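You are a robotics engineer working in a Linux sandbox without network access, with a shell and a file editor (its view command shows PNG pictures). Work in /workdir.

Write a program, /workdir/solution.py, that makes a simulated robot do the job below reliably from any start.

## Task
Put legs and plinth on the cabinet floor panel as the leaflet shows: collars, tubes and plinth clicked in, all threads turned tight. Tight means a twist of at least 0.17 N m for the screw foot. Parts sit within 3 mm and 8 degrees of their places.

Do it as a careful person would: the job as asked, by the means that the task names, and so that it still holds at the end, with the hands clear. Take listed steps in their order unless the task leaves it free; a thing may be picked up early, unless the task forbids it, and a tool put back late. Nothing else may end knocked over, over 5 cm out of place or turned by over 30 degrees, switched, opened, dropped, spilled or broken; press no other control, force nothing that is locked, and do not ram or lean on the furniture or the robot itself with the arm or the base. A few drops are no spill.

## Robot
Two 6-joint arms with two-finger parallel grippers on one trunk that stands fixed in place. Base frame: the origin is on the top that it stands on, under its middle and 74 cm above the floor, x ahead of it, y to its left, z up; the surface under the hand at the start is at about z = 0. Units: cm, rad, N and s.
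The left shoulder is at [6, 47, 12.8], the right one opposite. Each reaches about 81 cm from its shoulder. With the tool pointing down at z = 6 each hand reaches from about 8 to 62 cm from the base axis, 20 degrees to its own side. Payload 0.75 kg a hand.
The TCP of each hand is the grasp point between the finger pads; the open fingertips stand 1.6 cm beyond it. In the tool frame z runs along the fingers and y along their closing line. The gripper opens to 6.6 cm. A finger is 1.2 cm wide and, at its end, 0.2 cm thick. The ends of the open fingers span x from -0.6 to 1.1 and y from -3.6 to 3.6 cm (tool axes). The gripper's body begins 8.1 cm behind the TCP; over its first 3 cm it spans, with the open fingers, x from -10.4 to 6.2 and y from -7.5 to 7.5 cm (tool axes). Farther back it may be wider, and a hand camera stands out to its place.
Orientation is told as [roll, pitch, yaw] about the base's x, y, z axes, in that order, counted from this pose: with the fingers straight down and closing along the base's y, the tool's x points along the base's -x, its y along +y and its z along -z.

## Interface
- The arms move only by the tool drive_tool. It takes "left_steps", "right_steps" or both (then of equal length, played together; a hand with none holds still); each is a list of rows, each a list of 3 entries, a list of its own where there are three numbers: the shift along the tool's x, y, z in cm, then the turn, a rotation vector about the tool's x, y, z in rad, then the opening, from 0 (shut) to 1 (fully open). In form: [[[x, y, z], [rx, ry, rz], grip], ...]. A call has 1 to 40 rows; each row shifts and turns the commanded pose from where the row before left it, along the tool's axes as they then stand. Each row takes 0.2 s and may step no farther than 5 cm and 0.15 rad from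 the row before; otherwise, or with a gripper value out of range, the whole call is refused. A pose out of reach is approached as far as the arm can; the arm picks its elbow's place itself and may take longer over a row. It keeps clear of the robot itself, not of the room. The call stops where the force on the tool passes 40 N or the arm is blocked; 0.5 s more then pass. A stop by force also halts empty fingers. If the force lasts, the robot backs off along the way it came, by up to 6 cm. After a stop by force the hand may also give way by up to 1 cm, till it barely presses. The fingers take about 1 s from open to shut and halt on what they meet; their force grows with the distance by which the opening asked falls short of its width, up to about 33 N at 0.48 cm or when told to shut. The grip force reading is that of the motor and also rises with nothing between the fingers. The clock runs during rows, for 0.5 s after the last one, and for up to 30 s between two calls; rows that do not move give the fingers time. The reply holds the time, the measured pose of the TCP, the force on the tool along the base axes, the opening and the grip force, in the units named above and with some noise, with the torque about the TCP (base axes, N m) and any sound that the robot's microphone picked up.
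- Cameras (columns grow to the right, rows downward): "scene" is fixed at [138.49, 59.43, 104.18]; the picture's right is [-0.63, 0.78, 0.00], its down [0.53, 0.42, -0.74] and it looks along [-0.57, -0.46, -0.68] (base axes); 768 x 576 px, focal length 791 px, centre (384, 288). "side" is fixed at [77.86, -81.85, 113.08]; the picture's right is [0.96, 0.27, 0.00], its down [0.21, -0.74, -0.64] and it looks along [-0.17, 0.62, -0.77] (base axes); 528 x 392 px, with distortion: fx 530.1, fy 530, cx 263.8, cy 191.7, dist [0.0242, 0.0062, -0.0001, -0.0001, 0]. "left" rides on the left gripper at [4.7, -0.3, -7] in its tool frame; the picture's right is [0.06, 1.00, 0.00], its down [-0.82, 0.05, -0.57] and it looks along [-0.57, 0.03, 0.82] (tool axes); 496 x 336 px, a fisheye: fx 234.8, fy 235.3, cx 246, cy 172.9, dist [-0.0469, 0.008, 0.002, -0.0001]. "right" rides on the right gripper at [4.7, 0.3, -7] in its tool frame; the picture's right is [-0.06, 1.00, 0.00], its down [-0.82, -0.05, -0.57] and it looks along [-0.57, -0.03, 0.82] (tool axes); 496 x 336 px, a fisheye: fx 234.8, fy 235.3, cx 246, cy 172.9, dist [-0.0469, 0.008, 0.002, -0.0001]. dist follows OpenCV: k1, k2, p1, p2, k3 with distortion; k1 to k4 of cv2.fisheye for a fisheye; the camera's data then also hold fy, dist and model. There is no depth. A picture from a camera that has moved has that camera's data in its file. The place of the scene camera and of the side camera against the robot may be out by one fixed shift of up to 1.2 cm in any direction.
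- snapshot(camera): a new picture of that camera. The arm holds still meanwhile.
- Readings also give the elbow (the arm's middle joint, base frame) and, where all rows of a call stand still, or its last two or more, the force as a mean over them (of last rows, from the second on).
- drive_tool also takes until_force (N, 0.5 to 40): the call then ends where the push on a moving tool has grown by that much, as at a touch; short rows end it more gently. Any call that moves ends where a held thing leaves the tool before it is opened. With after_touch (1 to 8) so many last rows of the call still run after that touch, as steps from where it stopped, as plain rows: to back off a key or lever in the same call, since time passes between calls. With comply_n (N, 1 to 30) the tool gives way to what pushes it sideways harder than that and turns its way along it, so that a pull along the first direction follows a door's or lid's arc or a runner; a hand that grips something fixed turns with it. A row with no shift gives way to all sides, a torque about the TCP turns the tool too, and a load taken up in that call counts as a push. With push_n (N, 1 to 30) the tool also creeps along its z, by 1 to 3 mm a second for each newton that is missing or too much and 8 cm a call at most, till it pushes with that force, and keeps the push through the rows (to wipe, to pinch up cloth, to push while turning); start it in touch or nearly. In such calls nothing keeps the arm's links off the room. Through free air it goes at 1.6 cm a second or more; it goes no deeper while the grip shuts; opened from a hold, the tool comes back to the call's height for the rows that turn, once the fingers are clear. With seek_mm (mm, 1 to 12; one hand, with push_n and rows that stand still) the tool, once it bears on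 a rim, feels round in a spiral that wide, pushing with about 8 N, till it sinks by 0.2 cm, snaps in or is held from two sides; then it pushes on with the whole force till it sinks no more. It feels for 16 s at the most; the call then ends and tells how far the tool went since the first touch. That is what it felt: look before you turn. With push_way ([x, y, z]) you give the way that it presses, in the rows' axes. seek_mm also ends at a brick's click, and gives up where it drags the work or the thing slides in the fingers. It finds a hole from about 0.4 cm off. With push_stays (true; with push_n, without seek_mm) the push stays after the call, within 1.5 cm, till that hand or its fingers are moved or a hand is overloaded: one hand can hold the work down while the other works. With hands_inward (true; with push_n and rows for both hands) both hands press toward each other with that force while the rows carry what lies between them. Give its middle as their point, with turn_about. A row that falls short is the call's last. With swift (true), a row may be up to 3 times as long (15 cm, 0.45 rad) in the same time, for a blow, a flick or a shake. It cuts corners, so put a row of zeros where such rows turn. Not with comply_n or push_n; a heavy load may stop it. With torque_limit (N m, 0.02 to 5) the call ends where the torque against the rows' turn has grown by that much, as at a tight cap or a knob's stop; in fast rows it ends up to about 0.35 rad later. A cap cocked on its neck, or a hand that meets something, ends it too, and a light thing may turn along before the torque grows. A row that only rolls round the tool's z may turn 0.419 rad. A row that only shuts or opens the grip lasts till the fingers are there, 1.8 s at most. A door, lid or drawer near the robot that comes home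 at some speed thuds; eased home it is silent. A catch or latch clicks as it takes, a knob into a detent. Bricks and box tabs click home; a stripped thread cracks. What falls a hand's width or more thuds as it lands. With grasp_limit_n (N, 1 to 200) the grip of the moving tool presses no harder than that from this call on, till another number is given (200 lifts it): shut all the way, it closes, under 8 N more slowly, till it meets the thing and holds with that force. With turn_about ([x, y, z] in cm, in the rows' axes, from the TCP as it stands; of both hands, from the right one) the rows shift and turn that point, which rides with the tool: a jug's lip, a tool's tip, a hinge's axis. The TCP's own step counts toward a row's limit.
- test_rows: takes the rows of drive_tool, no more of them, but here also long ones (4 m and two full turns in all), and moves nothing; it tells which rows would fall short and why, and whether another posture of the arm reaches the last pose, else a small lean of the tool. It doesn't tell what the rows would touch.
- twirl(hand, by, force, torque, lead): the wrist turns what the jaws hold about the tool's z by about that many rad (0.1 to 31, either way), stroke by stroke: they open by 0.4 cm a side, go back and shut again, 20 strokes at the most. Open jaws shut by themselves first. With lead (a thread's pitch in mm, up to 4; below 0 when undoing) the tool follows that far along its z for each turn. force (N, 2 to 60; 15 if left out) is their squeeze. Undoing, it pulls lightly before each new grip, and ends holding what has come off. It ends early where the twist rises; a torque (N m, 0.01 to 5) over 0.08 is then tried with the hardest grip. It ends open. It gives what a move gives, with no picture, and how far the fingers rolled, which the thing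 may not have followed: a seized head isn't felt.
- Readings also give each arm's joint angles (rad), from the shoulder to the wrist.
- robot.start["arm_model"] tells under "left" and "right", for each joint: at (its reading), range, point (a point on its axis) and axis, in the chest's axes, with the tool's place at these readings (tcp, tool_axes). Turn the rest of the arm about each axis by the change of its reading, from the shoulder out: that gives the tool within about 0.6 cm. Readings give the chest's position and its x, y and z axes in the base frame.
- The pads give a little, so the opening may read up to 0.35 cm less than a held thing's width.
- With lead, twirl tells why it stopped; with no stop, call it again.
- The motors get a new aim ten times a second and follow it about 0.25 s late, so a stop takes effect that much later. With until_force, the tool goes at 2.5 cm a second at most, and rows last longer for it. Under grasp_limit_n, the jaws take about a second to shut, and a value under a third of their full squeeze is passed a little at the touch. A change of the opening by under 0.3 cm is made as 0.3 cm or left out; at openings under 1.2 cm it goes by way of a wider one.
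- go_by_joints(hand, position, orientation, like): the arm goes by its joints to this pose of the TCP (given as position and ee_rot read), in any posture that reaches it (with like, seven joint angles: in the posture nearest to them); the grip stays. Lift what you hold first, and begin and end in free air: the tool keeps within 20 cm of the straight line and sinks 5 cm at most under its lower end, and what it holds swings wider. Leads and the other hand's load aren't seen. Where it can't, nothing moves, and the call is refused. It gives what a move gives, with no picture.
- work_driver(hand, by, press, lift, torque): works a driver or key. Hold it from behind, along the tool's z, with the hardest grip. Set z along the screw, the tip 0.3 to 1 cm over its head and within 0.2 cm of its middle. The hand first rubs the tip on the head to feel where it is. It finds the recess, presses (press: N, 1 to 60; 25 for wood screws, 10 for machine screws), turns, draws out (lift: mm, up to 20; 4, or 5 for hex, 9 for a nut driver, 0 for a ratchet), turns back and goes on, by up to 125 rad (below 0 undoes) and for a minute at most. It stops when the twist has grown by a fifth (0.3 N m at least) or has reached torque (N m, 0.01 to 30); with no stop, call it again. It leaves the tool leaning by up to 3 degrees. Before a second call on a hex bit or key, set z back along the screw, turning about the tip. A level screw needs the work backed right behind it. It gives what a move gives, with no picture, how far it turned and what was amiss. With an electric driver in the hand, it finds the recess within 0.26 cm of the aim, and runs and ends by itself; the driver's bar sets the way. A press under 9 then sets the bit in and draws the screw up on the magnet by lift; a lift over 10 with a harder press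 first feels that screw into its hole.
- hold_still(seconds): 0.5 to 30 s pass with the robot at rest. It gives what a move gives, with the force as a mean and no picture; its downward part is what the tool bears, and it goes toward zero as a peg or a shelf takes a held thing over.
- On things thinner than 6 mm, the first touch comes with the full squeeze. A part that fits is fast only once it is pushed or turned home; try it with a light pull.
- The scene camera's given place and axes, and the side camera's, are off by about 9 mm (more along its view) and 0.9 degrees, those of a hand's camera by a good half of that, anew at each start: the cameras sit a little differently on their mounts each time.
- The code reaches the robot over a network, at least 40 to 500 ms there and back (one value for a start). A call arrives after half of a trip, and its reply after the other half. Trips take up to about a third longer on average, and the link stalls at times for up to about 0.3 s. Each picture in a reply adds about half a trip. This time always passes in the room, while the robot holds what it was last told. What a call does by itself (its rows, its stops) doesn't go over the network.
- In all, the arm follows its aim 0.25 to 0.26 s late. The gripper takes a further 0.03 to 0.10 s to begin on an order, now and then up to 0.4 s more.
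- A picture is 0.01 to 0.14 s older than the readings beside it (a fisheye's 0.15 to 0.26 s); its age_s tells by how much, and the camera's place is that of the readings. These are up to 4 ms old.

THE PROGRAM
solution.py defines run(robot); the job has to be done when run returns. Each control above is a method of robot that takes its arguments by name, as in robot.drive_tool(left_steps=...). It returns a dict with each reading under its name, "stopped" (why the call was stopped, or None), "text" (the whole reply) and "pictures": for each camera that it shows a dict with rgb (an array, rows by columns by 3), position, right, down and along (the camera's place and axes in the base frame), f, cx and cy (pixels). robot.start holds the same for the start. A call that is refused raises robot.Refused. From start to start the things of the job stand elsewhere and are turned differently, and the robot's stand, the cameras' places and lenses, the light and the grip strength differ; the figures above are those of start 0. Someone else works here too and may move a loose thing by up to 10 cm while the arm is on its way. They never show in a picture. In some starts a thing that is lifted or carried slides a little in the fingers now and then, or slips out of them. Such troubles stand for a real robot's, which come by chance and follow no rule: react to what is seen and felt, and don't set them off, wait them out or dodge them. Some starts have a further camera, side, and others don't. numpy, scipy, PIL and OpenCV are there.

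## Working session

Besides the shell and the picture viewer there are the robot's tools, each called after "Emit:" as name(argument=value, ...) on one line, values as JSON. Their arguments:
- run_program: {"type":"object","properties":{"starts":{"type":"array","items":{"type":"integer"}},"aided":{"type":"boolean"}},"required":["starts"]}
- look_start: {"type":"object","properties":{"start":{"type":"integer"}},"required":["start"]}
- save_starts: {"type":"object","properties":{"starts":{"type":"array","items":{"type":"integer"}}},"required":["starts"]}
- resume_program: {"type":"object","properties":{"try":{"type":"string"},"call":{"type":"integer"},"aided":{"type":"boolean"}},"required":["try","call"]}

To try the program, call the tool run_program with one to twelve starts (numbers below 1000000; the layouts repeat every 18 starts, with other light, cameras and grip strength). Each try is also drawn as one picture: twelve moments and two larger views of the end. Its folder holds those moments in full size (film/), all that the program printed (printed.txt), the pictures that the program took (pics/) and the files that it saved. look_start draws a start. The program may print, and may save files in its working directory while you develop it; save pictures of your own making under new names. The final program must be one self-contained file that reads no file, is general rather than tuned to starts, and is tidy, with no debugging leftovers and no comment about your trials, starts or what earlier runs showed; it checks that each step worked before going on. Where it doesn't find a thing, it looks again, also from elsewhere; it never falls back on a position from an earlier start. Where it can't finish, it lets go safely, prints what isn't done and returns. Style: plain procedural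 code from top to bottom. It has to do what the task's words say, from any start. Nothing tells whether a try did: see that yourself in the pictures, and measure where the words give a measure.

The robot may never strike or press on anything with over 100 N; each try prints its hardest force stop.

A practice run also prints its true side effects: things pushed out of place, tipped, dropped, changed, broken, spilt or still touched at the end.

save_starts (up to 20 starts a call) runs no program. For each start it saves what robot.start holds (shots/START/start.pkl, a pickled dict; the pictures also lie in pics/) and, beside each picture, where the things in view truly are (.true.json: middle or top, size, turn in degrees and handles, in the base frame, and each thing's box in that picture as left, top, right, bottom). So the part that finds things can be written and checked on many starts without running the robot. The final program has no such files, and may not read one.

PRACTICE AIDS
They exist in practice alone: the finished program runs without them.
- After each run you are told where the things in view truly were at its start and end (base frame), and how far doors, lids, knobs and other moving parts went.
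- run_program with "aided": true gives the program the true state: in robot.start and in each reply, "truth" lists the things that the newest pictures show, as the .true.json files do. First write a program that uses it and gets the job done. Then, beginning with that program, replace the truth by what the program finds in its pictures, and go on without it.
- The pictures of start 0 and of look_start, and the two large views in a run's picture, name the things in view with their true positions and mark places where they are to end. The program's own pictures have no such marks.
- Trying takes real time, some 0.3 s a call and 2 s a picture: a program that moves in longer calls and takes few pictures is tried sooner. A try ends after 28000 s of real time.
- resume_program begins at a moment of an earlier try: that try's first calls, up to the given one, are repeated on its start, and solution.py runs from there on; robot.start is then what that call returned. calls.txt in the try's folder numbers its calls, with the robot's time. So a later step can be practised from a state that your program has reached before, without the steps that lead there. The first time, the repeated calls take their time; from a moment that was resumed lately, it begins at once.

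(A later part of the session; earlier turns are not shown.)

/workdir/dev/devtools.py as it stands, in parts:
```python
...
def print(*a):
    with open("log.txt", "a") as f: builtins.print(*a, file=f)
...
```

```bash
cd /workdir; show(){ awk -v n=$2 '/^  strokes/{c++} c==n' runs/$1/log.txt | grep -E "^  (height|stroke|refit)" | sed -e 's/refit #\([0-9]*\).*seen \(\[[^]]*\]\).*/#\1 \2/' -e 's/  */ /g' | paste - - - | head -$3 | cut -c1-170; }; echo 1015; show 025_start1015 1 42; echo 1012; show 025_start1012 1 8
```

```text
1015
 strokes right 0.8 [1.03 0.24]	 #126 [8. 7.]	 height 0.894 panel [-0.69 -0.35] -1.2
 #128 [9. 9.]	 height 0.889 panel [-0.72 -0.35] -1.1	 stroke 6 5.08 [0.34, -0.21, 0.2] [0.09 0.07 0.57]
 #130 [12. 12.]	 height 0.865 panel [-0.76 -0.35] -1.3	 stroke 6 5.08 [0.39, -0.19, 0.21] [ 0.02 0.03 -0.06]
 #132 [9. 9.]	 height 0.828 panel [-0.82 -0.33] -1.2	 stroke 6 5.04 [0.4, -0.19, 0.19] [0.09 0.11 0.5 ]
 #134 [9. 9.]	 height 0.804 panel [-0.83 -0.38] -1.5	 stroke 6 5.04 [0.33, -0.13, 0.16] [0.14 0.1 0.35]
 #136 [11. 11.]	 height 0.792 panel [-0.92 -0.43] -1.7	 stroke 6 5.08 [0.4, -0.18, 0.19] [0.11 0.06 0.1 ]
 #138 [11. 11.]	 height 0.759 panel [-0.98 -0.48] -1.9	 stroke 6 5.04 [0.35, -0.1, 0.2] [0.12 0.07 0.47]
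 #140 [10. 10.]	 height 0.732 panel [-1.05 -0.51] -2.1	 stroke 6 5.04 [0.17, -0.11, 0.26] [ 0.07 0.08 -0.05]
 #142 [10. 10.]	 height 0.712 panel [-1.17 -0.53] -2.3	 stroke 6 5.04 [0.39, -0.14, 0.2] [0.08 0.14 0.2 ]
 #144 [12. 12.]	 height 0.694 panel [-1.24 -0.6 ] -2.5	 stroke 6 5.08 [0.25, -0.19, 0.19] [ 0.02 0.09 -0.14]
 #146 [11. 11.]	 height 0.666 panel [-1.33 -0.65] -2.8	 stroke 6 5.08 [0.38, -0.12, 0.2] [0.11 0.11 0.06]
 #148 [10. 10.]	 height 0.651 panel [-1.4 -0.65] -3.0	 stroke 6 5.08 [0.45, -0.15, 0.22] [ 0.09 0.13 -0.1 ]
 #150 [10. 10.]	 height 0.64 panel [-1.47 -0.71] -3.2	 stroke 6 5.08 [0.07, 0.24, 0.02] [0.11 0.09 0.15]
 #152 [11. 11.]	 height 0.62 panel [-1.48 -0.72] -3.3	 stroke 6 5.04 [0.42, -0.16, 0.22] [0.05 0.09 0.17]
 #154 [11. 11.]	 height 0.606 panel [-1.52 -0.73] -3.4	 stroke 6 5.08 [0.47, -0.17, 0.22] [0.15 0.14 0.19]
 #156 [11. 11.]	 height 0.579 panel [-1.6 -0.8] -3.6	 stroke 6 5.04 [0.4, -0.19, 0.22] [0.16 0.09 0.04]
 #158 [11. 11.]	 height 0.564 panel [-1.64 -0.8 ] -3.7	 stroke 6 5.08 [0.33, -0.19, 0.22] [0.22 0.15 0.34]
 #160 [12. 12.]	 height 0.554 panel [-1.68 -0.82] -3.9	 stroke 6 5.08 [0.36, -0.18, 0.22] [0.15 0.11 0.05]
 #162 [11. 10.]	 height 0.522 panel [-1.72 -0.85] -4.1	 stroke 6 5.08 [0.39, -0.11, 0.18] [0.2 0.13 0.21]
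 #164 [11. 11.]	 height 0.507 panel [-1.77 -0.87] -4.2	 stroke 6 5.04 [0.42, -0.16, 0.19] [ 0.2 0.16 -0.05]
 #166 [11. 11.]	 height 0.484 panel [-1.88 -0.93] -4.5	 stroke 6 5.08 [0.2, -0.21, 0.21] [ 0.15 0.13 -0.1 ]
 #168 [10. 10.]	 height 0.46 panel [-1.96 -0.99] -4.8	 stroke 6 5.08 [0.33, -0.09, 0.23] [ 0.21 0.13 -0.15]
 #170 [10. 10.]	 height 0.425 panel [-2.16 -1.03] -5.1	 stroke 6 5.08 [0.36, -0.15, 0.21] [ 0.18 0.1 -0.04]
 #172 [11. 11.]	 height 0.395 panel [-2.35 -1.13] -5.7	 stroke 6 5.08 [0.33, -0.12, 0.19] [ 0.17 0.04 -0.13]
 #174 [11. 11.]	 height 0.365 panel [-2.53 -1.24] -6.3	 stroke 6 5.08 [0.38, -0.17, 0.48] [ 0.1 0.01 -0.19]
 #176 [13. 13.]	 height 0.344 panel [-2.75 -1.32] -6.9	 stroke 6 5.11 [0.3, -0.2, 0.4] [ 0.01 -0.09 -0.24]
 #178 [11. 11.]	 height 0.34 panel [-2.8 -1.35] -6.9	 stroke 6 5.08 [0.34, -0.18, 0.39] [ 0.07 -0.1 -0.06]
 #180 [12. 12.]	 height 0.341 panel [-2.81 -1.34] -7.0	 stroke 6 5.11 [0.31, -0.14, 0.37] [ 0.03 -0.1 -0.12]
 #182 [11. 11.]	 height 0.342 panel [-2.83 -1.32] -7.1	 stroke 8 5.11 [0.31, -0.14, 0.35] [ 0.17 -0.05 -0.11]
 #184 [10. 10.]	 height 0.339 panel [-2.85 -1.35] -7.2	 stroke 8 5.08 [0.34, -0.15, 0.35] [ 0.11 -0.1 -0.19]
 #186 [12. 12.]	 height 0.336 panel [-2.87 -1.36] -7.2	 stroke 8 5.08 [0.2, -0.08, 0.26] [ 0.08 -0.09 -0.09]
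 #188 [10. 10.]	 height 0.338 panel [-2.86 -1.39] -7.2	 stroke 8 5.08 [0.21, -0.09, 0.2] [ 0.12 -0.12 -0.06]
 #190 [12. 12.]	 height 0.339 panel [-2.87 -1.38] -7.3	 stroke 10 5.08 [0.36, -0.11, 0.43] [ 0.11 -0.09 -0.09]
 #192 [12. 12.]	 height 0.341 panel [-2.91 -1.39] -7.4	 stroke 10 5.08 [0.38, -0.1, 0.4] [ 0.2 -0.08 -0.09]
 #194 [12. 12.]	 height 0.336 panel [-2.9 -1.41] -7.4	 stroke 10 5.08 [0.36, -0.11, 0.37] [ 0.24 -0.09 0.12]
 #196 [11. 11.]	 height 0.337 panel [-2.92 -1.39] -7.5	 stroke 10 5.08 [0.38, -0.1, 0.39] [ 0.2 -0.09 0.18]
 #198 [10. 10.]	 height 0.339 panel [-2.93 -1.4 ] -7.5	 stroke 12 5.08 [0.36, -0.14, 0.29] [ 0.14 -0.12 -0.25]
 #200 [12. 12.]	 height 0.342 panel [-2.92 -1.41] -7.5	 stroke 12 5.08 [0.36, -0.12, 0.45] [ 0.2 -0.11 -0.04]
 #202 [11. 11.]	 height 0.339 panel [-2.93 -1.42] -7.5	 stroke 12 5.08 [0.3, -0.11, 0.42] [ 0.19 -0.15 -0.07]
 #204 [11. 11.]	 height 0.34 panel [-2.94 -1.43] -7.6	 stroke 12 5.08 [0.32, -0.13, 0.43] [ 0.25 -0.12 -0.05]
 #206 [9. 9.]	 height 0.338 panel [-2.95 -1.43] -7.6	
1012
 strokes right 1.0 [1.17 0.52]	 #116 [7. 5.]	 height 0.905 panel [-0.09 -0.17] -0.2
 #118 [2. 2.]	 height 0.791 panel [-0.09 -0.12] -0.2	 stroke 6 5.05 [-0.07, 0.18, 0.05] [-0.06 -0.01 0. ]
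 #120 [0. 0.]	 height 0.927 panel [-0.23 -0.14] 0.1	 stroke 6 5.1 [0.28, -0.21, 0.15] [-0.12 0.02 0.11]
 #122 [1. 0.]	 height 0.889 panel [-0.15 -0.2 ] -0.4	 stroke 6 5.11 [0.31, -0.19, 0.11] [-0.07 -0.07 0.11]
 #124 [1. 0.]	 height 1.01 panel [-0.2 -0.25] -0.7	 stroke 6 5.07 [0.01, 0.14, 0.06] [-0.07 -0.1 0.15]
 #126 [0. 0.]	 height 1.147 panel [-0.3 -0.3] -0.9	 stroke 8 5.08 [0.35, -0.25, 0.15] [-0.11 -0.06 0.27]
 #128 [5. 2.]	 height 1.19 panel [-0.41 -0.35] -1.3	 stroke 8 0.0 [0.07, 0.01, 0.0] [-0.4 0.01 -0.6 ]
 #130 [0. 0.]	 height 1.174 panel [-0.42 -0.37] -1.3	 stroke 8 5.1 [0.35, -0.21, 0.14] [-0.18 -0.06 0.11]
```

```bash
cd /workdir; cat dev/mont.py | head -20; python3 - <<'E'
import cv2,numpy as np
fs=['025_start1015/ov/173_look','025_start1012/ov/119_look','025_start1012/ov/115_look','025_start1004/ov/171_look']
import glob
ims=[cv2.resize(cv2.imread((glob.glob('runs/'+f[:-5]+'_*.jpg'))[0]),None,fx=.75,fy=.75,interpolation=cv2.INTER_AREA) for f in fs]
cv2.imwrite('/tmp/a.png',np.vstack([np.hstack(ims[:2]),np.hstack(ims[2:])]))
E
```

```text
import sys, cv2, numpy as np
def mont(ims,cols,out='/tmp/a.png',scale=1.0,labels=None):
    ims=[cv2.imread(i) if isinstance(i,str) else i for i in ims]
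    ims=[cv2.resize(i,None,fx=scale,fy=scale,interpolation=cv2.INTER_CUBIC if scale>1 else cv2.INTER_AREA) for i in ims]
    h=max(i.shape[0] for i in ims); w=max(i.shape[1] for i in ims)
    rows=-(-len(ims)//cols); M=np.zeros((rows*h,cols*w,3),'u1')
    for k,i in enumerate(ims):
        M[k//cols*h:k//cols*h+i.shape[0],k%cols*w:k%cols*w+i.shape[1]]=i
        if labels: cv2.putText(M,str(labels[k]),(k%cols*w+3,k//cols*h+14),0,.5,(0,255,255),1)
    cv2.imwrite(out,M)
if __name__=='__main__':
    f=sys.argv[3:]
    mont(f,int(sys.argv[1]),scale=float(sys.argv[2]),labels=[x.split('/')[-1][:-4] for x in f])
```

View /tmp/a.png

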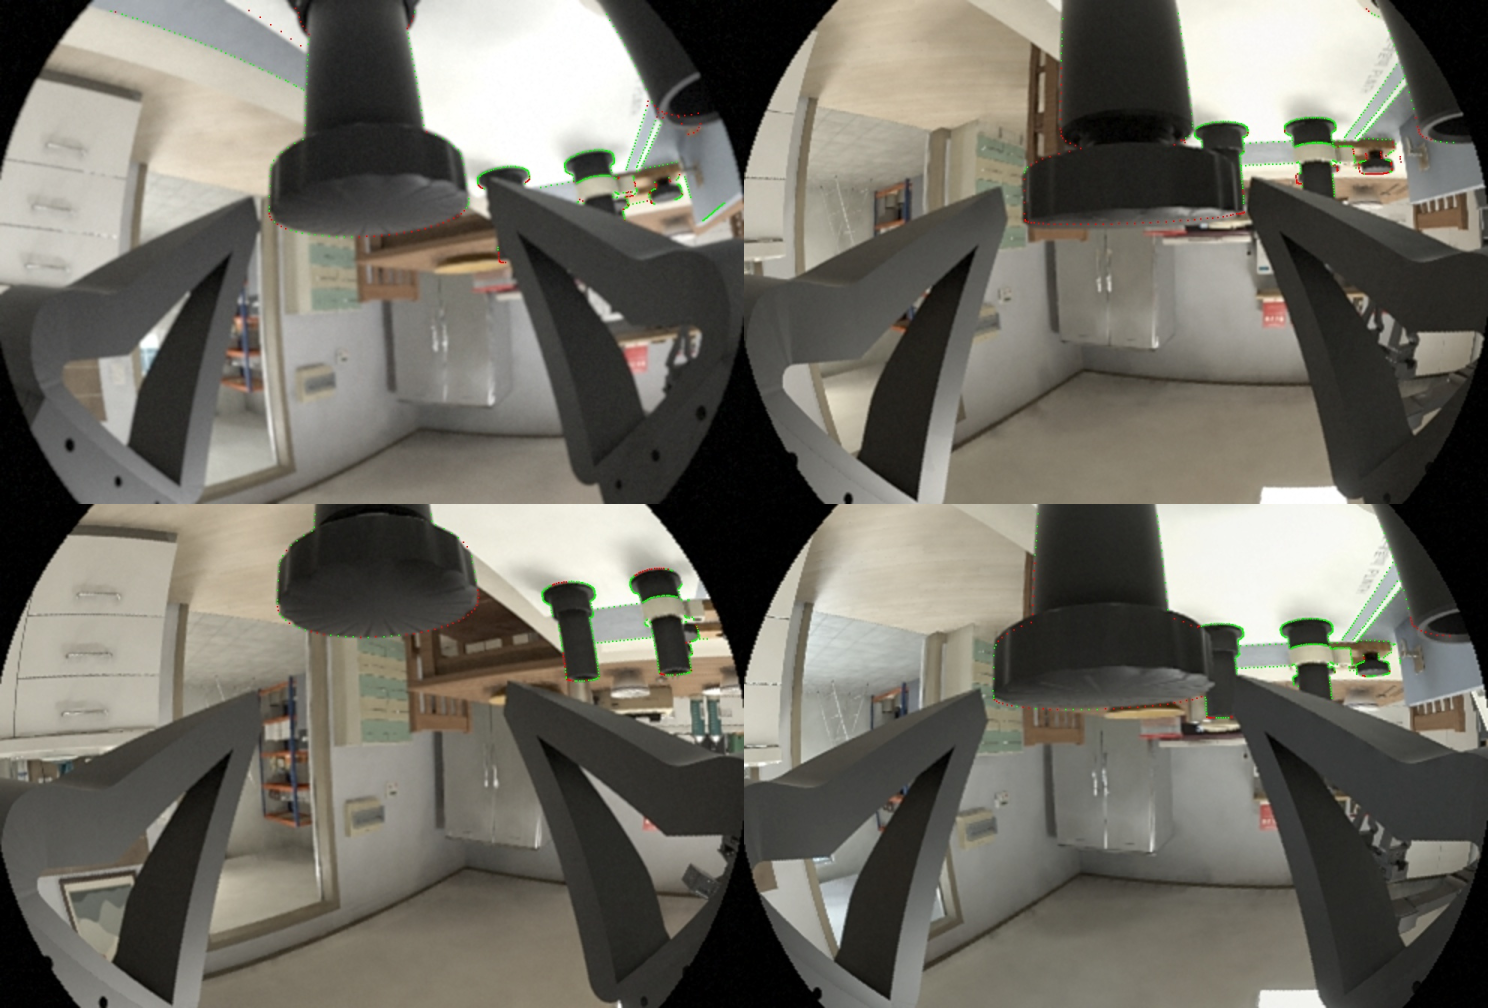

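```bash
cd /workdir; show(){ awk -v n=$2 '/^  strokes/{c++} c==n' runs/$1/log.txt | grep -E "^  (height|stroke |refit)" | sed -e 's/refit #\([0-9]*\).*seen \(\[[^]]*\]\).*/#\1 \2/' -e 's/  */ /g' | tr '\n' ' ' | sed 's/ stroke /\nS/g' | grep -B2 -A1 -E "^S[0-9]+ 0.0 " | head -$3 | cut -c1-150; }; echo 1004; show 025_start1004 1 9; echo 1009; show 025_start1009 1 12; echo 1012; show 025_start1012 5 8; grep -B8 "does not match" runs/025_start1009/log.txt | grep -v TRUTH | head -9 | cut -c1-150
```

```text
1004
S6 5.12 [0.33, -0.22, 0.1] [-0.28 -0.16 0.32]  #156 [2. 0.]  height 0.486 panel [-0.32 -0.11] 0.1 
S6 5.11 [0.26, -0.22, 0.08] [-0.31 -0.15 -0.31]  #158 [2. 0.]  height 0.473 panel [-0.34 -0.16] 0.0 
S6 0.0 [-0.18, 0.36, -0.1] [-0.21 -0.25 -1.04]  #160 [1. 0.]  height 0.471 panel [-0.34 -0.16] 0.1 
S6 5.04 [-0.18, 0.48, -0.08] [-0.3 -0.13 -0.1 ]  #162 [2. 0.]  height 0.455 panel [-0.31 -0.14] 0.1 
1009
S6 5.07 [0.24, -0.21, 0.21] [-0.28 -0.06 0.11]  #120 [9. 3.]  height 0.865 panel [-0.13 0.06] -0.0 
S6 5.13 [0.38, -0.14, 0.26] [-0.25 0.03 0.46]  #122 [8. 8.]  height 0.814 panel [-0.2 0.02] -0.2 
S6 0.0 [0.24, -0.27, 0.21] [-0.41 -0.16 -1.09]  #124 [8. 8.]  height 0.813 panel [-0.2 -0.01] -0.2 
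S6 5.07 [0.33, -0.2, 0.27] [-0.35 0.02 0.06]  #126 [9. 8.]  height 0.734 panel [-0.19 -0.06] -0.1 
S6 5.07 [0.32, -0.15, 0.22] [-0.39 0. 0.14]  #128 [10. 8.]  height 0.719 panel [-0.19 -0.09] -0.2 
S6 0.0 [0.29, -0.25, 0.22] [-0.52 -0.15 -1.1 ]  #130 [8. 8.]  height 0.715 panel [-0.19 -0.09] -0.2 
S6 0.0 [0.28, -0.27, 0.23] [-0.53 -0.12 -1.12]  #132 [7. 7.]  height 0.701 panel [-0.19 -0.09] -0.2 
S6 5.1 [0.35, -0.19, 0.26] [-0.47 -0.03 0.25]  #134 [9. 8.]  height 0.686 panel [-0.18 -0.08] -0.2 
S6 0.0 [0.25, -0.29, 0.22] [-0.61 -0.14 -1.12]  #136 [10. 10.]  height 0.685 panel [-0.17 -0.07] -0.1 
S8 5.13 [0.35, -0.2, 0.25] [-0.4 0.07 0.63]  #138 [11. 11.]  height 0.652 panel [-0.07 -0.18] 0.1 
1012
 #301 [0. 0.]  height 0.893 panel [-0.71 -1.2 ] -3.0  #303 [0. 0.]  height 0.849 panel [-0.66 -1.25] -3.2 
S6 5.06 [0.04, -0.27, 0.36] [-0.1 0.24 0.07]  #305 [0. 0.]  height 0.733 panel [-0.59 -1.29] -2.8 
S6 0.0 [0.01, -0.31, 0.23] [-0.11 0.37 -1.27]  #307 [0. 0.]  height 0.735 panel [-0.69 -1.28] -3.1 
S6 5.1 [-0.05, -0.05, 0.33] [-0.04 0.31 -0.67]  #309 [0. 0.]  height 0.671 panel [-0.76 -1.23] -2.7 
  refit #152 t=1119.5 seen [20. 17.] change [-0.   -0.01  0.26] [ 0. -0.  0.] gain 1.30
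  height 0.364 panel [ 0.73 -0.18] 2.2
    trim [ 0.21  0.61 -3.48] [-1.8  2.9  0.9]
    trim [0.1  0.24 0.28] [-0.8  0.3  1.2]
    trim [0.07 0.03 0.2 ] [-1.5  0.3  1.3]
  drive t 1126.0 [65.53 -8.16 12.8 ] F [-26.8, -12.3, -0.5] w 5.1 stopped in row 4 (right hand): the force on the tool passed its limit at 40 N (the r
  stroke 8 5.1 [-0.03, -0.32, -0.24] [-0.13  0.42  0.91]
  look #153 t=1127.8 seen [255.  32.] change [-0.02 -0.01 -0.  ] [ 0.  0. -0.] gain 0.96
Setback: the right hand's picture does not match the kit.
```

```bash
cd /workdir; grep -B34 "does not match" runs/025_start1009/log.txt | grep -v TRUTH | head -27 | cut -c1-330 | sed -e 's/  */ /g'; grep -h "stopped in" runs/025*/log.txt | cut -c1-200
```

```text
 trim [-0.2 -0.07 -0.1 ] [ 0.2 -0.1 -0.7]
 stroke 8 5.04 [0.38, -0.23, 0.18] [-0.38 0.11 0.16]
 look #145 t=1081.7 seen [220. 205.] change [-0.01 0. -0.04] [-0.1 0. 0. ] gain 1.19
 refit #146 t=1081.7 seen [9. 2.] change [-0. -0. 0.07] [ 0. -0. 0.] gain 1.19
 height 0.512 panel [ 0.22 -0.24] 0.7
 trim [-0.23 -0.05 0.26] [ 0.5 0.1 -0.2]
 trim [-0.09 -0.12 1.52] [ 0.8 -1.1 -0.2]
 trim [ 0.01 -0.11 -1.96] [-0.2 1.4 -0.7]
 trim [0.25 0.2 0.8 ] [ 1.4 -1.5 -0.5]
 stroke 8 5.1 [0.33, 0.01, 0.14] [-0.28 0.02 1.07]
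 look #147 t=1096.2 seen [206. 194.] change [-0.03 -0. -0.02] [-0. 0. -0.] gain 1.38
 refit #148 t=1096.2 seen [6. 5.] change [-0. -0.01 -0.07] [ 0. -0. 0.] gain 1.38
 height 0.443 panel [ 0.53 -0.25] 1.6
 trim [0.15 0.04 0.19] [0.2 0.2 0.6]
 stroke 8 5.04 [0.3, -0.36, 0.21] [-0.31 -0.01 0.27]
 look #149 t=1106.7 seen [182. 62.] change [-0.01 0.01 0.06] [0.3 0.1 0. ] gain 1.47
 refit #150 t=1106.7 seen [0. 0.] change [-0.02 0.01 -0.34] [-0. -0. -0.] gain 1.47
 height 0.103 panel [ 0.73 -0.48] 1.1
 trim [-0.02 -0.14 1.56] [ 1. -1.3 -1. ]
 drive t 1108.8 [65.26 -8.35 10.94] F [1.9, 1.3, -2.3] w 6.6 ['right hand out of reach, approached as far as the arm can: row 1 (row 1: the arm is stretched; short by 2.6 cm and 0.035 rad)']
 trim [ 0.16 -0.12 2.52] [ 1.5 -2.5 -0.9]
 trim [-0.12 -0.15 0.8 ] [ 0.8 -0.4 -1. ]
 trim [-0.13 -0.1 -1.41] [-0. 0.9 -0.6]
 drive t 1115.7 [65.13 -8.1 7.89] F [17.0, 12.8, -3.0] w 4.02 stopped in row 13 (right hand): the held thing left the tool; the commanded pose is now th []
 stroke 8 4.02 [-0.17, 0.13, -0.03] [ 0.01 -0.04 5.56]
 look #151 t=1119.5 seen [247. 227.] change [-0.02 -0.02 -0.07] [-0.2 -0.1 -0. ] gain 1.30
 refit #152 t=1119.5 seen [20. 17.] change [-0. -0.01 0.26] [ 0. -0. 0.] gain 1.30
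  drive t 1115.7 [65.13 -8.1   7.89] F [17.0, 12.8, -3.0] w 4.02 stopped in row 13 (right hand): the held thing left the tool; the commanded pose is now th []
  drive t 1126.0 [65.53 -8.16 12.8 ] F [-26.8, -12.3, -0.5] w 5.1 stopped in row 4 (right hand): the force on the tool passed its limit at 40 N (the reading []
  drive t 806.4 [54.66 -6.79  8.02] F [-16.0, -10.9, -7.3] w 3.25 stopped in row 4 (right hand): the force on the tool passed its limit at 40 N (the reading ['heard: snap']
```

```bash
cd /workdir; cat > dev/scr2.py <<'E'
import sys,re,numpy as np
np.set_printoptions(precision=2,suppress=True)
for d in sys.argv[1:]:
    print('==',d); cur=None; out=[]; prev=''
    for l in open(d+'/log.txt'):
        if l.startswith('  strokes'): cur={'head':l.strip()[8:],'t':[],'e':[],'i':[],'n':0}; out.append(cur)
        elif l.startswith(('CARRY','Setback')): cur=None
        elif cur is not None and l.startswith('    trim'):
            cur['n']+=1
            if prev.startswith('  height'): cur['t'].append([float(x) for x in re.search(r'\[(.*?)\]',l)[1].split()])
        elif cur is not None and l.startswith('  stroke '):
            v=[float(x) for x in re.findall(r'\[(.*?)\]',l)[1].split()]; s=int(l.split()[1])
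            (cur['i'] if s==0 else cur['e'] if s<12 else []).append(v)
        prev=l
    for c in out:
        if len(c['e'])>5: print(f"{c['head'][:24]:24s} start {np.mean(c['t'],0)} sd {np.std(c['t'],0)} end {np.mean(c['e'],0)} sd {np.std(c['e'],0)} idle z {[v[2] for v in c['i']]}")
E
python3 dev/scr2.py runs/025_start10{00,09,15,16,12}
```

```text
== runs/025_start1000
right 1.0 [1.17 0.52]    start [-0.11 -0.01 -0.19] sd [0.08 0.05 0.1 ] end [-0.21 -0.12 -0.05] sd [0.08 0.05 0.17] idle z [-0.2, -0.38]
right 0.9 [ 1.69 -0.4 ]  start [-0.4  -0.04 -0.03] sd [0.1  0.05 0.17] end [-0.58  0.08  0.07] sd [0.21 0.07 0.18] idle z [0.08, 0.13]
left 0.8 [ 0.26 -1.18]   start [0.17 0.03 0.09] sd [0.07 0.08 0.09] end [ 0.14 -0.23 -0.01] sd [0.02 0.04 0.1 ] idle z [0.11, 0.18]
left 0.5 [ 0.52 -1.57]   start [0.14 0.07 0.14] sd [0.07 0.07 0.05] end [ 0.22 -0.13  0.1 ] sd [0.02 0.09 0.1 ] idle z [0.22, 0.11]
== runs/025_start1009
right 0.8 [1.05 0.14]    start [-0.2  -0.01 -0.01] sd [0.16 0.16 0.91] end [-0.36 -0.01  0.3 ] sd [0.14 0.13 1.44] idle z []
right 0.9 [0.96 0.57]    start [-0.   -0.12 -0.09] sd [0.11 0.08 0.09] end [-0.1  -0.02 -0.1 ] sd [0.11 0.03 0.08] idle z [0.13, 0.09]
right 0.9 [ 1.68 -0.41]  start [-0.03  0.07 -0.21] sd [0.05 0.07 0.13] end [-0.13  0.06  0.03] sd [0.09 0.07 0.11] idle z [-0.44, -0.49]
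left 0.8 [ 0.23 -1.21]   start [-0.07 -0.21 -0.33] sd [0.11 0.08 0.1 ] end [-0.06 -0.3   0.02] sd [0.06 0.09 0.23] idle z [-0.36, -0.46]
left 0.5 [ 0.52 -1.58]   start [-0.06 -0.08 -0.53] sd [0.06 0.05 0.1 ] end [-0.07 -0.2   0.07] sd [0.04 0.09 0.21] idle z [-0.52, -0.48]
== runs/025_start1015
right 0.8 [1.03 0.24]    start [ 0.31  0.03 -0.18] sd [0.09 0.07 0.06] end [0.12 0.04 0.05] sd [0.06 0.09 0.2 ] idle z []
right 0.7000000000000001 start [ 0.44  0.21 -0.17] sd [0.06 0.04 0.05] end [ 0.33 -0.14 -0.16] sd [0.07 0.04 0.07] idle z []
right 0.6000000000000001 start [ 0.15  0.49 -0.29] sd [0.12 0.12 0.1 ] end [ 0.13  0.08 -0.05] sd [0.06 0.04 0.08] idle z [-0.28, -0.37]
left 0.8 [ 0.24 -1.33]   start [ 0.17 -0.12 -0.01] sd [0.08 0.14 0.07] end [ 0.17 -0.28  0.07] sd [0.06 0.04 0.13] idle z [-0.02, -0.0]
left 0.30000000000000004 start [-0.05 -0.22 -0.15] sd [0.11 0.05 0.06] end [ 0.21  0.08 -0.04] sd [0.05 0.13 0.1 ] idle z [-0.09, -0.09]
== runs/025_start1016
right 0.8 [1.05 0.13]    start [ 0.02 -0.07 -0.01] sd [0.14 0.09 0.08] end [-0.14  0.08  0.03] sd [0.11 0.04 0.22] idle z [0.0, 0.02]
right 0.8 [ 1.76 -0.34]  start [ 0.08 -0.02 -0.13] sd [0.14 0.04 0.1 ] end [-0.18  0.12 -0.07] sd [0.06 0.04 0.05] idle z [-0.17, -0.23]
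left 0.8 [ 0.3  -1.27]   start [ 0.02  0.03 -0.05] sd [0.06 0.08 0.1 ] end [-0.18 -0.22 -0.  ] sd [0.03 0.12 0.08] idle z [0.07, -0.01]
left 0.5 [ 0.57 -1.52]   start [ 0.04 -0.29 -0.09] sd [0.1  0.14 0.09] end [ 0.12 -0.08 -0.1 ] sd [0.07 0.08 0.16] idle z [0.15, 0.09]
== runs/025_start1012
right 1.0 [1.17 0.52]    start [-0.05  0.09  0.18] sd [0.08 0.07 0.06] end [-0.17 -0.05  0.09] sd [0.09 0.04 0.22] idle z []
right 0.9 [1.16 0.11]    start [-0.05  0.24  0.24] sd [0.07 0.07 0.04] end [-0.28  0.11  0.15] sd [0.04 0.08 0.03] idle z []
right 0.9 [1.03 0.12]    start [ 0.04  0.15 -0.12] sd [0.06 0.07 0.25] end [-0.12  0.09  0.04] sd [0.08 0.05 0.13] idle z [-0.3, -0.21]
right 0.9 [ 1.67 -0.29]  start [ 0.06  0.12 -0.34] sd [0.13 0.04 0.14] end [ 0.09 -0.12  0.02] sd [0.06 0.04 0.18] idle z [-0.41, -0.44]
left 0.8 [ 0.34 -1.36]   start [-0.04  0.56 -0.03] sd [0.12 0.09 0.06] end [-0.17  0.09  0.  ] sd [0.06 0.18 0.54] idle z [0.01, 0.01]
left 0.6000000000000001  start [-0.04  0.54  0.15] sd [0.07 0.06 0.09] end [ 0.04  0.2  -0.02] sd [0.05 0.09 0.21] idle z [0.17, 0.14]
```

```bash
cd /workdir && wc -l dev/p*.py && cat dev/p8t_screw.py
```

```text
  123 dev/p1_geom.py
   47 dev/p2_kin.py
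  196 dev/p3_shapes.py
  188 dev/p4_fit.py
  164 dev/p4b_find.py
  172 dev/p5_arm.py
  220 dev/p6_move.py
  179 dev/p7_plan.py
  240 dev/p8_steps.py
  114 dev/p8t_screw.py
  133 dev/p9_job.py
   37 dev/parts.py
   23 dev/plot.py
 1836 total


# ---------------------------------------------------------------- screwing a foot down

THREAD = 0.9
PITCH = 0.3
SEATED = 0.2
TIGHT = 0.23
LIGHT_SQUEEZE = 6
TIGHT_SQUEEZES = (12, 12, 12, 14, 14, 14, 16, 16, 18, 20)
# Where the foot's rim lies between the pads during a stroke, from the usual grip point, in the tool's axes.
RIM_GRIP = np.array([0.2, 0, 0.35])
# How far at most a stroke draws the panel back toward where it first lay.
PULL = 0.2


def plan_strokes(job, foot):
    """The arm, the tilt and the azimuths, falling, of the longest stroke round a foot that stays clear and within reach."""
    options = []
    for arm in job["arms"].values():
        cost = np.maximum(grasp_costs(job, arm, foot, foot["T"], 0), grasp_costs(job, arm, foot, shifted(foot["T"], -THREAD * UP), 0))
        first = int(round((bearing(arm, foot["T"][:3, 3]) - yaw_of(foot["T"])) / AZIMUTHS[1])) + 8
        order = np.arange(first, first - 17, -1)
        for tilt, costs in zip(TILTS, cost[order % len(AZIMUTHS)].T):
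            options += [(b - a - 1.5 * costs[a:b].max(), arm, tilt, order[a:b] * AZIMUTHS[1])
                        for a in range(14) for b in range(a + 4, 18) if costs[a:b].max() < 2.6]
    if not options:
        raise Setback("no hand can turn a foot")
    return max(options, key=lambda o: o[0])[1:]


def rim_pose(foot, azimuth, tilt):
    return grasp_poses("foot", foot["T"], azimuth, tilt) @ pose(-RIM_GRIP)


def swing(job, arm, foot, azimuth, tilt, squeeze=0, pull=np.zeros(3)):
    """Go round a foot to an azimuth, with open fingers or gripping it and moving it by `pull` on the way."""
    along = tool_pose(arm)[:3, 1]
    way = wrap(yaw_of(foot["T"]) + azimuth + np.pi / 2 - np.arctan2(along[1], along[0]))
    qs = [arm["q"]]
    for f in np.linspace(0, 1, int(abs(way) / 0.135) + 2)[1:]:
        qs.append(solve(arm, shifted(rim_pose(foot, azimuth - (1 - f) * way, tilt), f * pull), qs[-1]))
    arm["grip"] = float(squeeze == 0)
    rows = rows_through(arm, [], 1) + rows_through(arm, leading_aims(arm, qs), 1, 1.3)
    return play(job, arm, rows, grasp_limit_n=squeeze or 200)


def height_left(job, arm, foot):
    """Look at a foot in its tube: how far it still has to go down."""
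    unsettle_panel(job)
    refit(look(job, arm), foot, covariance([0.03, 0.03, 0.2], 1e-3), (14, 9, 6, 4, 3, 2, 2))
    home = seat(job, "foot", foot["hole"])[:3, 3]
    foot["T"] = pose(np.r_[home[:2], foot["T"][2, 3]], foot["T"][:3, :3])
    trace("height", arm, round(foot["T"][2, 3] - home[2], 3), "panel", job["panel"]["T"][:2, 3] - job["panel_at_first"][:2, 3], round(np.degrees(yaw_of(job["panel"]["T"]) - yaw_of(job["panel_at_first"])), 1))
    return foot["T"][2, 3] - home[2]


def stroke(job, arm, foot, azimuths, tilt, squeeze):
    """Line the open fingers up round a foot, turn it through the azimuths and swing back. Returns the twist at the stroke's end.

    On the way the foot is drawn a little toward where its leg first stood, so that the panel does not creep."""
    trim(job, arm, PAD, rim_pose(foot, azimuths[0], tilt) @ PAD, np.array([0.25, 0.25, 0.25, 0.04, 0.04, 0.1]), tries=3)
    pull = (put(job["panel_at_first"], HOLES[foot["hole"]]) - foot["T"][:3, 3]) * [1, 1, 0]
    pull *= min(0.2, PULL / (np.linalg.norm(pull) + 1e-9))
    reply = swing(job, arm, foot, azimuths[-1], tilt, squeeze, pull)
    trace("stroke", arm, squeeze, arm["width"], reply[arm["hand"] + "_moment"], gap(rim_pose(foot, azimuths[-1], tilt), tool_pose(arm))[:3])
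    held = grips(arm, "foot") and not reply["stopped"]
    swing(job, arm, foot, azimuths[0], tilt)
    return reply[arm["hand"] + "_moment"][2] if held or not squeeze else np.nan


def run_down(job, arm, foot, azimuths, tilt):
    """Turn a foot down its thread with as light a squeeze as will do, till it is seen to go no lower."""
    swing(job, arm, foot, azimuths[0], tilt)
    heights, squeeze = [height_left(job, arm, foot)], LIGHT_SQUEEZE
    fall = PITCH * (azimuths[0] - azimuths[-1]) / (2 * np.pi)
    while max(heights[-2:]) > 0.04:
        if len(heights) > 4 and heights[-5] - heights[-1] < fall:
            if heights[-1] < SEATED:
                return
            if squeeze >= TIGHT_SQUEEZES[0]:
                raise Setback("a foot does not go down its thread")
            heights, squeeze = heights[-1:], squeeze + 2
        stroke(job, arm, foot, azimuths, tilt, squeeze)
        heights.append(height_left(job, arm, foot))


def tighten(job, arm, foot, azimuths, tilt):
    """Make strokes under which the fingers slip, till two have met enough twist beyond what the empty hand reads."""
    swing(job, arm, foot, azimuths[0], tilt)
    idle, twists = max(stroke(job, arm, foot, azimuths, tilt, 0) for _ in range(2)), []
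    for squeeze in TIGHT_SQUEEZES:
        twist = stroke(job, arm, foot, azimuths, tilt, squeeze) - idle
        trace("tight", arm, squeeze, twist)
        if height_left(job, arm, foot) < SEATED and twist > TIGHT:
            twists.append(twist)
        if len(twists) == 2:
            return min(twists)
    raise Setback("a foot does not get tight")


def screw_down(job, foot):
    """Run a foot down its thread by long strokes, and tighten it by short ones."""
    arm, tilt, azimuths = plan_strokes(job, foot)
    trace("strokes", arm, arm["hand"], tilt, wrap(azimuths[[0, -1]] + yaw_of(foot["T"])))
    middle = len(azimuths) // 2
    make_way(job, arm)
    arm["grip"] = 1.0
    travel(job, arm, above(arm, rim_pose(foot, azimuths[middle], tilt), 3))
    height_left(job, arm, foot)
    follow(job, arm, line_to(arm, rim_pose(foot, azimuths[middle], tilt)))
    run_down(job, arm, foot, azimuths, tilt)
    foot["twist"] = tighten(job, arm, foot, azimuths[max(middle - 2, 0):middle + 3], tilt)
    lift_clear(job, arm)
```

```bash
cd /workdir && cat dev/p9_job.py && cat dev/build.sh dev/e11.py dev/e13.py dev/cp.sh
```

```text
# ---------------------------------------------------------------- the job

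# The leaflet's steps; within a step the holes come in the order that leaves the hands most room.
STEPS = ([("collar", hole) for hole in (3, 2, 1, 0)] + [("tube", hole) for hole in (3, 1, 2, 0)] + [("clip", hole) for hole in (0, 2)]
         + [("foot", hole) for hole in (1, 0, 3, 2)] + [("plinth", 0)])
# Rounds of places over a hand's own half of the board, and tilts, to look from.
LOOKOUTS = [[((-6, 12, 17), 0.45), ((-16, 32, 20), 0.05)], [((-7, 32, 19), 0.4), ((-17, 14, 20), 0.1)], [((-12, 21, 18), 0.5), ((-19, 43, 19), 0.1)]]


def fixed_cameras(job):
    return [camera for camera in job["robot"].start["pictures"] if camera not in HANDS]


def measure_mounts(job):
    """Find where each hand's camera sits; where the fingers do not stand out from the room, try against another background."""
    for hand, arm in job["arms"].items():
        fits = [fit_mount(picture(job["robot"].start["pictures"][hand]), arm["told_mount"], arm["width"])]
        if fits[0][1] < 0.7:
            park(job, arm)
            fits.append(fit_mount(snapshot(job, hand), arm["told_mount"], arm["width"]))
        arm["mount"] = max(fits, key=lambda f: f[1])[0]
        trace("mount", arm, [round(f[1], 2) for f in fits])


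def locate_kit(job):
    """Find the board with the panel and the plinth: by a fixed camera, or else by any camera once the arms are out of the way."""
    for n, camera in enumerate(fixed_cameras(job) * 2 + list(HANDS)):
        if n == len(fixed_cameras(job)):
            for arm in job["arms"].values():
                park(job, arm)
        things = find_kit(snapshot(job, camera))
        if things:
            job["things"], (job["panel"], job["board"], job["plinth"]) = things, things
            job["panel"]["spread"], job["plinth"]["spread"], job["panel_at_first"] = level(0.2, 0.01), level(0.2, 0.005), things[0]["T"]
            job["kept_clear"] = [{"kind": "leaflet", "T": job["board"]["T"], "shape": LEAFLET_ROOM}]
            return
    raise Setback("the panel is not to be seen")


def look_over(job, arm, lookouts):
    """The views of a hand's camera from some places over its half of the board."""
    board, views = job["board"]["T"], []
    side = np.sign(put(inv(board), arm["model"]["points"][1])[1])
    make_way(job, arm)
    arm["grip"] = 1.0
    for place, tilt in lookouts:
        p = put(board, np.array(place) * [1, side, 1])
        travel(job, arm, above(arm, pose(p, approach(bearing(arm, p), tilt)), 0), 3)
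        try:
            views.append(look(job, arm))
        except Setback as trouble:
            print(f"Looking from elsewhere, as {trouble}.")
    park(job, arm)
    return views


def survey(job):
    """Find all loose parts afresh, from more and more places for as long as one is missing."""
    job["things"] = [t for t in job["things"] if t["kind"] not in KIT or "hole" in t]
    job["panel"]["spread"] = level(1.0, 0.04)
    views = []
    for lookouts in LOOKOUTS:
        look_from_afar(job, "scene")
        views += [view for arm in job["arms"].values() for view in look_over(job, arm, lookouts)]
        views += [look_from_afar(job, camera) for camera in fixed_cameras(job)[:1 if lookouts is LOOKOUTS[0] else None]]
        find_parts(job, views)
        if not any(missing(job, kind) for kind in KIT):
            return


def put_down(job, arm):
    lift_clear(job, arm)
    set_down(job, plan_putting_down(job, arm["carry"]))


def withdraw(job, arm):
    """Open the fingers if they are shut on something, and take the hand up and away."""
    if arm["held"] is not None:
        arm["held"]["held"], arm["held"] = False, None
    if arm["grip"] == 0 and arm["width"] > 0.6:
        set_grip(job, arm, arm["width"] + 1.8)
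    rise(job, arm, 17 - tool_pose(arm)[2, 3])
    park(job, arm)


def get_clear(job):
    """Put down what a hand still holds, and park both hands."""
    for arm in job["arms"].values():
        if arm["held"] is not None and arm["width"] > 0.6:
            succeeds(put_down, job, arm)
        if not arm["parked"]:
            succeeds(withdraw, job, arm)


def name_of(kind, hole):
    return kind if kind == "plinth" else f"{kind} {hole + 1}"


def do_step(job, kind, hole, afresh):
    if afresh:
        survey(job)
    if part_in(job, kind, hole) is None:
        trace("step", None, job, f"{kind}{hole}")
        fit_part(job, kind, hole)
    if kind == "foot":
        screw_down(job, part_in(job, kind, hole))
        print(f"The {name_of(kind, hole)} is tight, at a twist of {part_in(job, kind, hole)['twist']:.2f} N m or more.")
    else:
        print(f"The {name_of(kind, hole)} " + ("is on its tube." if kind == "clip" else "has clicked in."))


def assemble(job, to_do):
    """Work off the steps. After a setback, get clear, look at everything again and have another go."""
    locate_kit(job)
    measure_mounts(job)
    setbacks = 0
    while to_do and setbacks < 5:
        if succeeds(do_step, job, *to_do[0], setbacks > 0 or not known_parts(job)):
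            del to_do[0]
            setbacks = 0
        else:
            get_clear(job)
            setbacks += 1


def run(robot):
    job = {"robot": robot, "snaps": 0, "things": [], "kept_clear": [], "arms": {hand: new_arm(robot.start, hand) for hand in HANDS}}
    to_do = list(STEPS)
    succeeds(assemble, job, to_do)
    get_clear(job)
    print("Not done: " + ", ".join(name_of(*step) for step in to_do) + "." if to_do else "Legs and plinth are fitted.")
#!/bin/bash
# usage: build.sh experiment.py  -> solution.py with the development helpers
cd /workdir; cat dev/p[0-9]*.py dev/devtools.py $1 > solution.py; python3 -c "import ast;ast.parse(open('solution.py').read())"
_clear = get_clear
def get_clear(job):
    truth_moved(job); _clear(job)
def truth_moved(job):
    r = job["robot"].snapshot(camera="scene")
    LOG["n"] += 1; cv2.imwrite(f"ov/{LOG['n']:03d}_setback.jpg", r["pictures"]["scene"]["rgb"][..., ::-1])
    print("   TRUTH", "; ".join(f"{t['name'].split()[-1]} {t['centre']} y{t['yaw']:.0f}" + (f" TILT {t['tilt']}" if t["tilt"] else "") for t in r.get("truth", [])))
_let_go = let_go
def let_go(job, arm):
    if arm["held"]["kind"] == "plinth" and arm["held"]["T"][2, 3] > 5:
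        q = arm["q"]; rise(job, arm, 1.2); truth(job, "plinth"); follow(job, arm, [q], 1); bear_down(job, arm, q, arm["held"]["T"][:3, 3], 5); truth(job, "plinth")
    _let_go(job, arm)
_clear = get_clear
def get_clear(job):
    truth_moved(job); _clear(job)
def truth_moved(job):
    r = job["robot"].snapshot(camera="scene")
    LOG["n"] += 1; cv2.imwrite(f"ov/{LOG['n']:03d}_setback.jpg", r["pictures"]["scene"]["rgb"][..., ::-1])
    print("   TRUTH", "; ".join(f"{t['name'].split()[-1]} {t['centre']} y{t['yaw']:.0f}" + (f" TILT {t['tilt']}" if t["tilt"] else "") for t in r.get("truth", [])))
_let_go = let_go
def let_go(job, arm):
    if arm["held"]["kind"] == "plinth" and arm["held"]["T"][2, 3] > 5:
        q = arm["q"]; rise(job, arm, 1.2); truth(job, "plinth"); follow(job, arm, [q], 1); bear_down(job, arm, q, arm["held"]["T"][:3, 3], 5); truth(job, "plinth")
    _let_go(job, arm)
def run(robot):
    job = resumed(robot, "/workdir/runs/023_start10/cp_in.pkl"); LOG["verbose"] = 0
    try:
        for kind, hole in STEPS[10:]:
            do_step(job, kind, hole)
    except Setback as trouble:
        print(f"Stopping, as {trouble}.")
    get_clear(job)
#!/bin/bash
# cp.sh run name -> call number of that checkpoint
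f=runs/$1/log.txt; [ -f $f ] || f=runs/$1/printed.txt
for t in $(grep "CHECKPOINT $2 " $f | awk '{print $4}'); do grep " $t s hold_still" runs/$1/calls.txt; done
```

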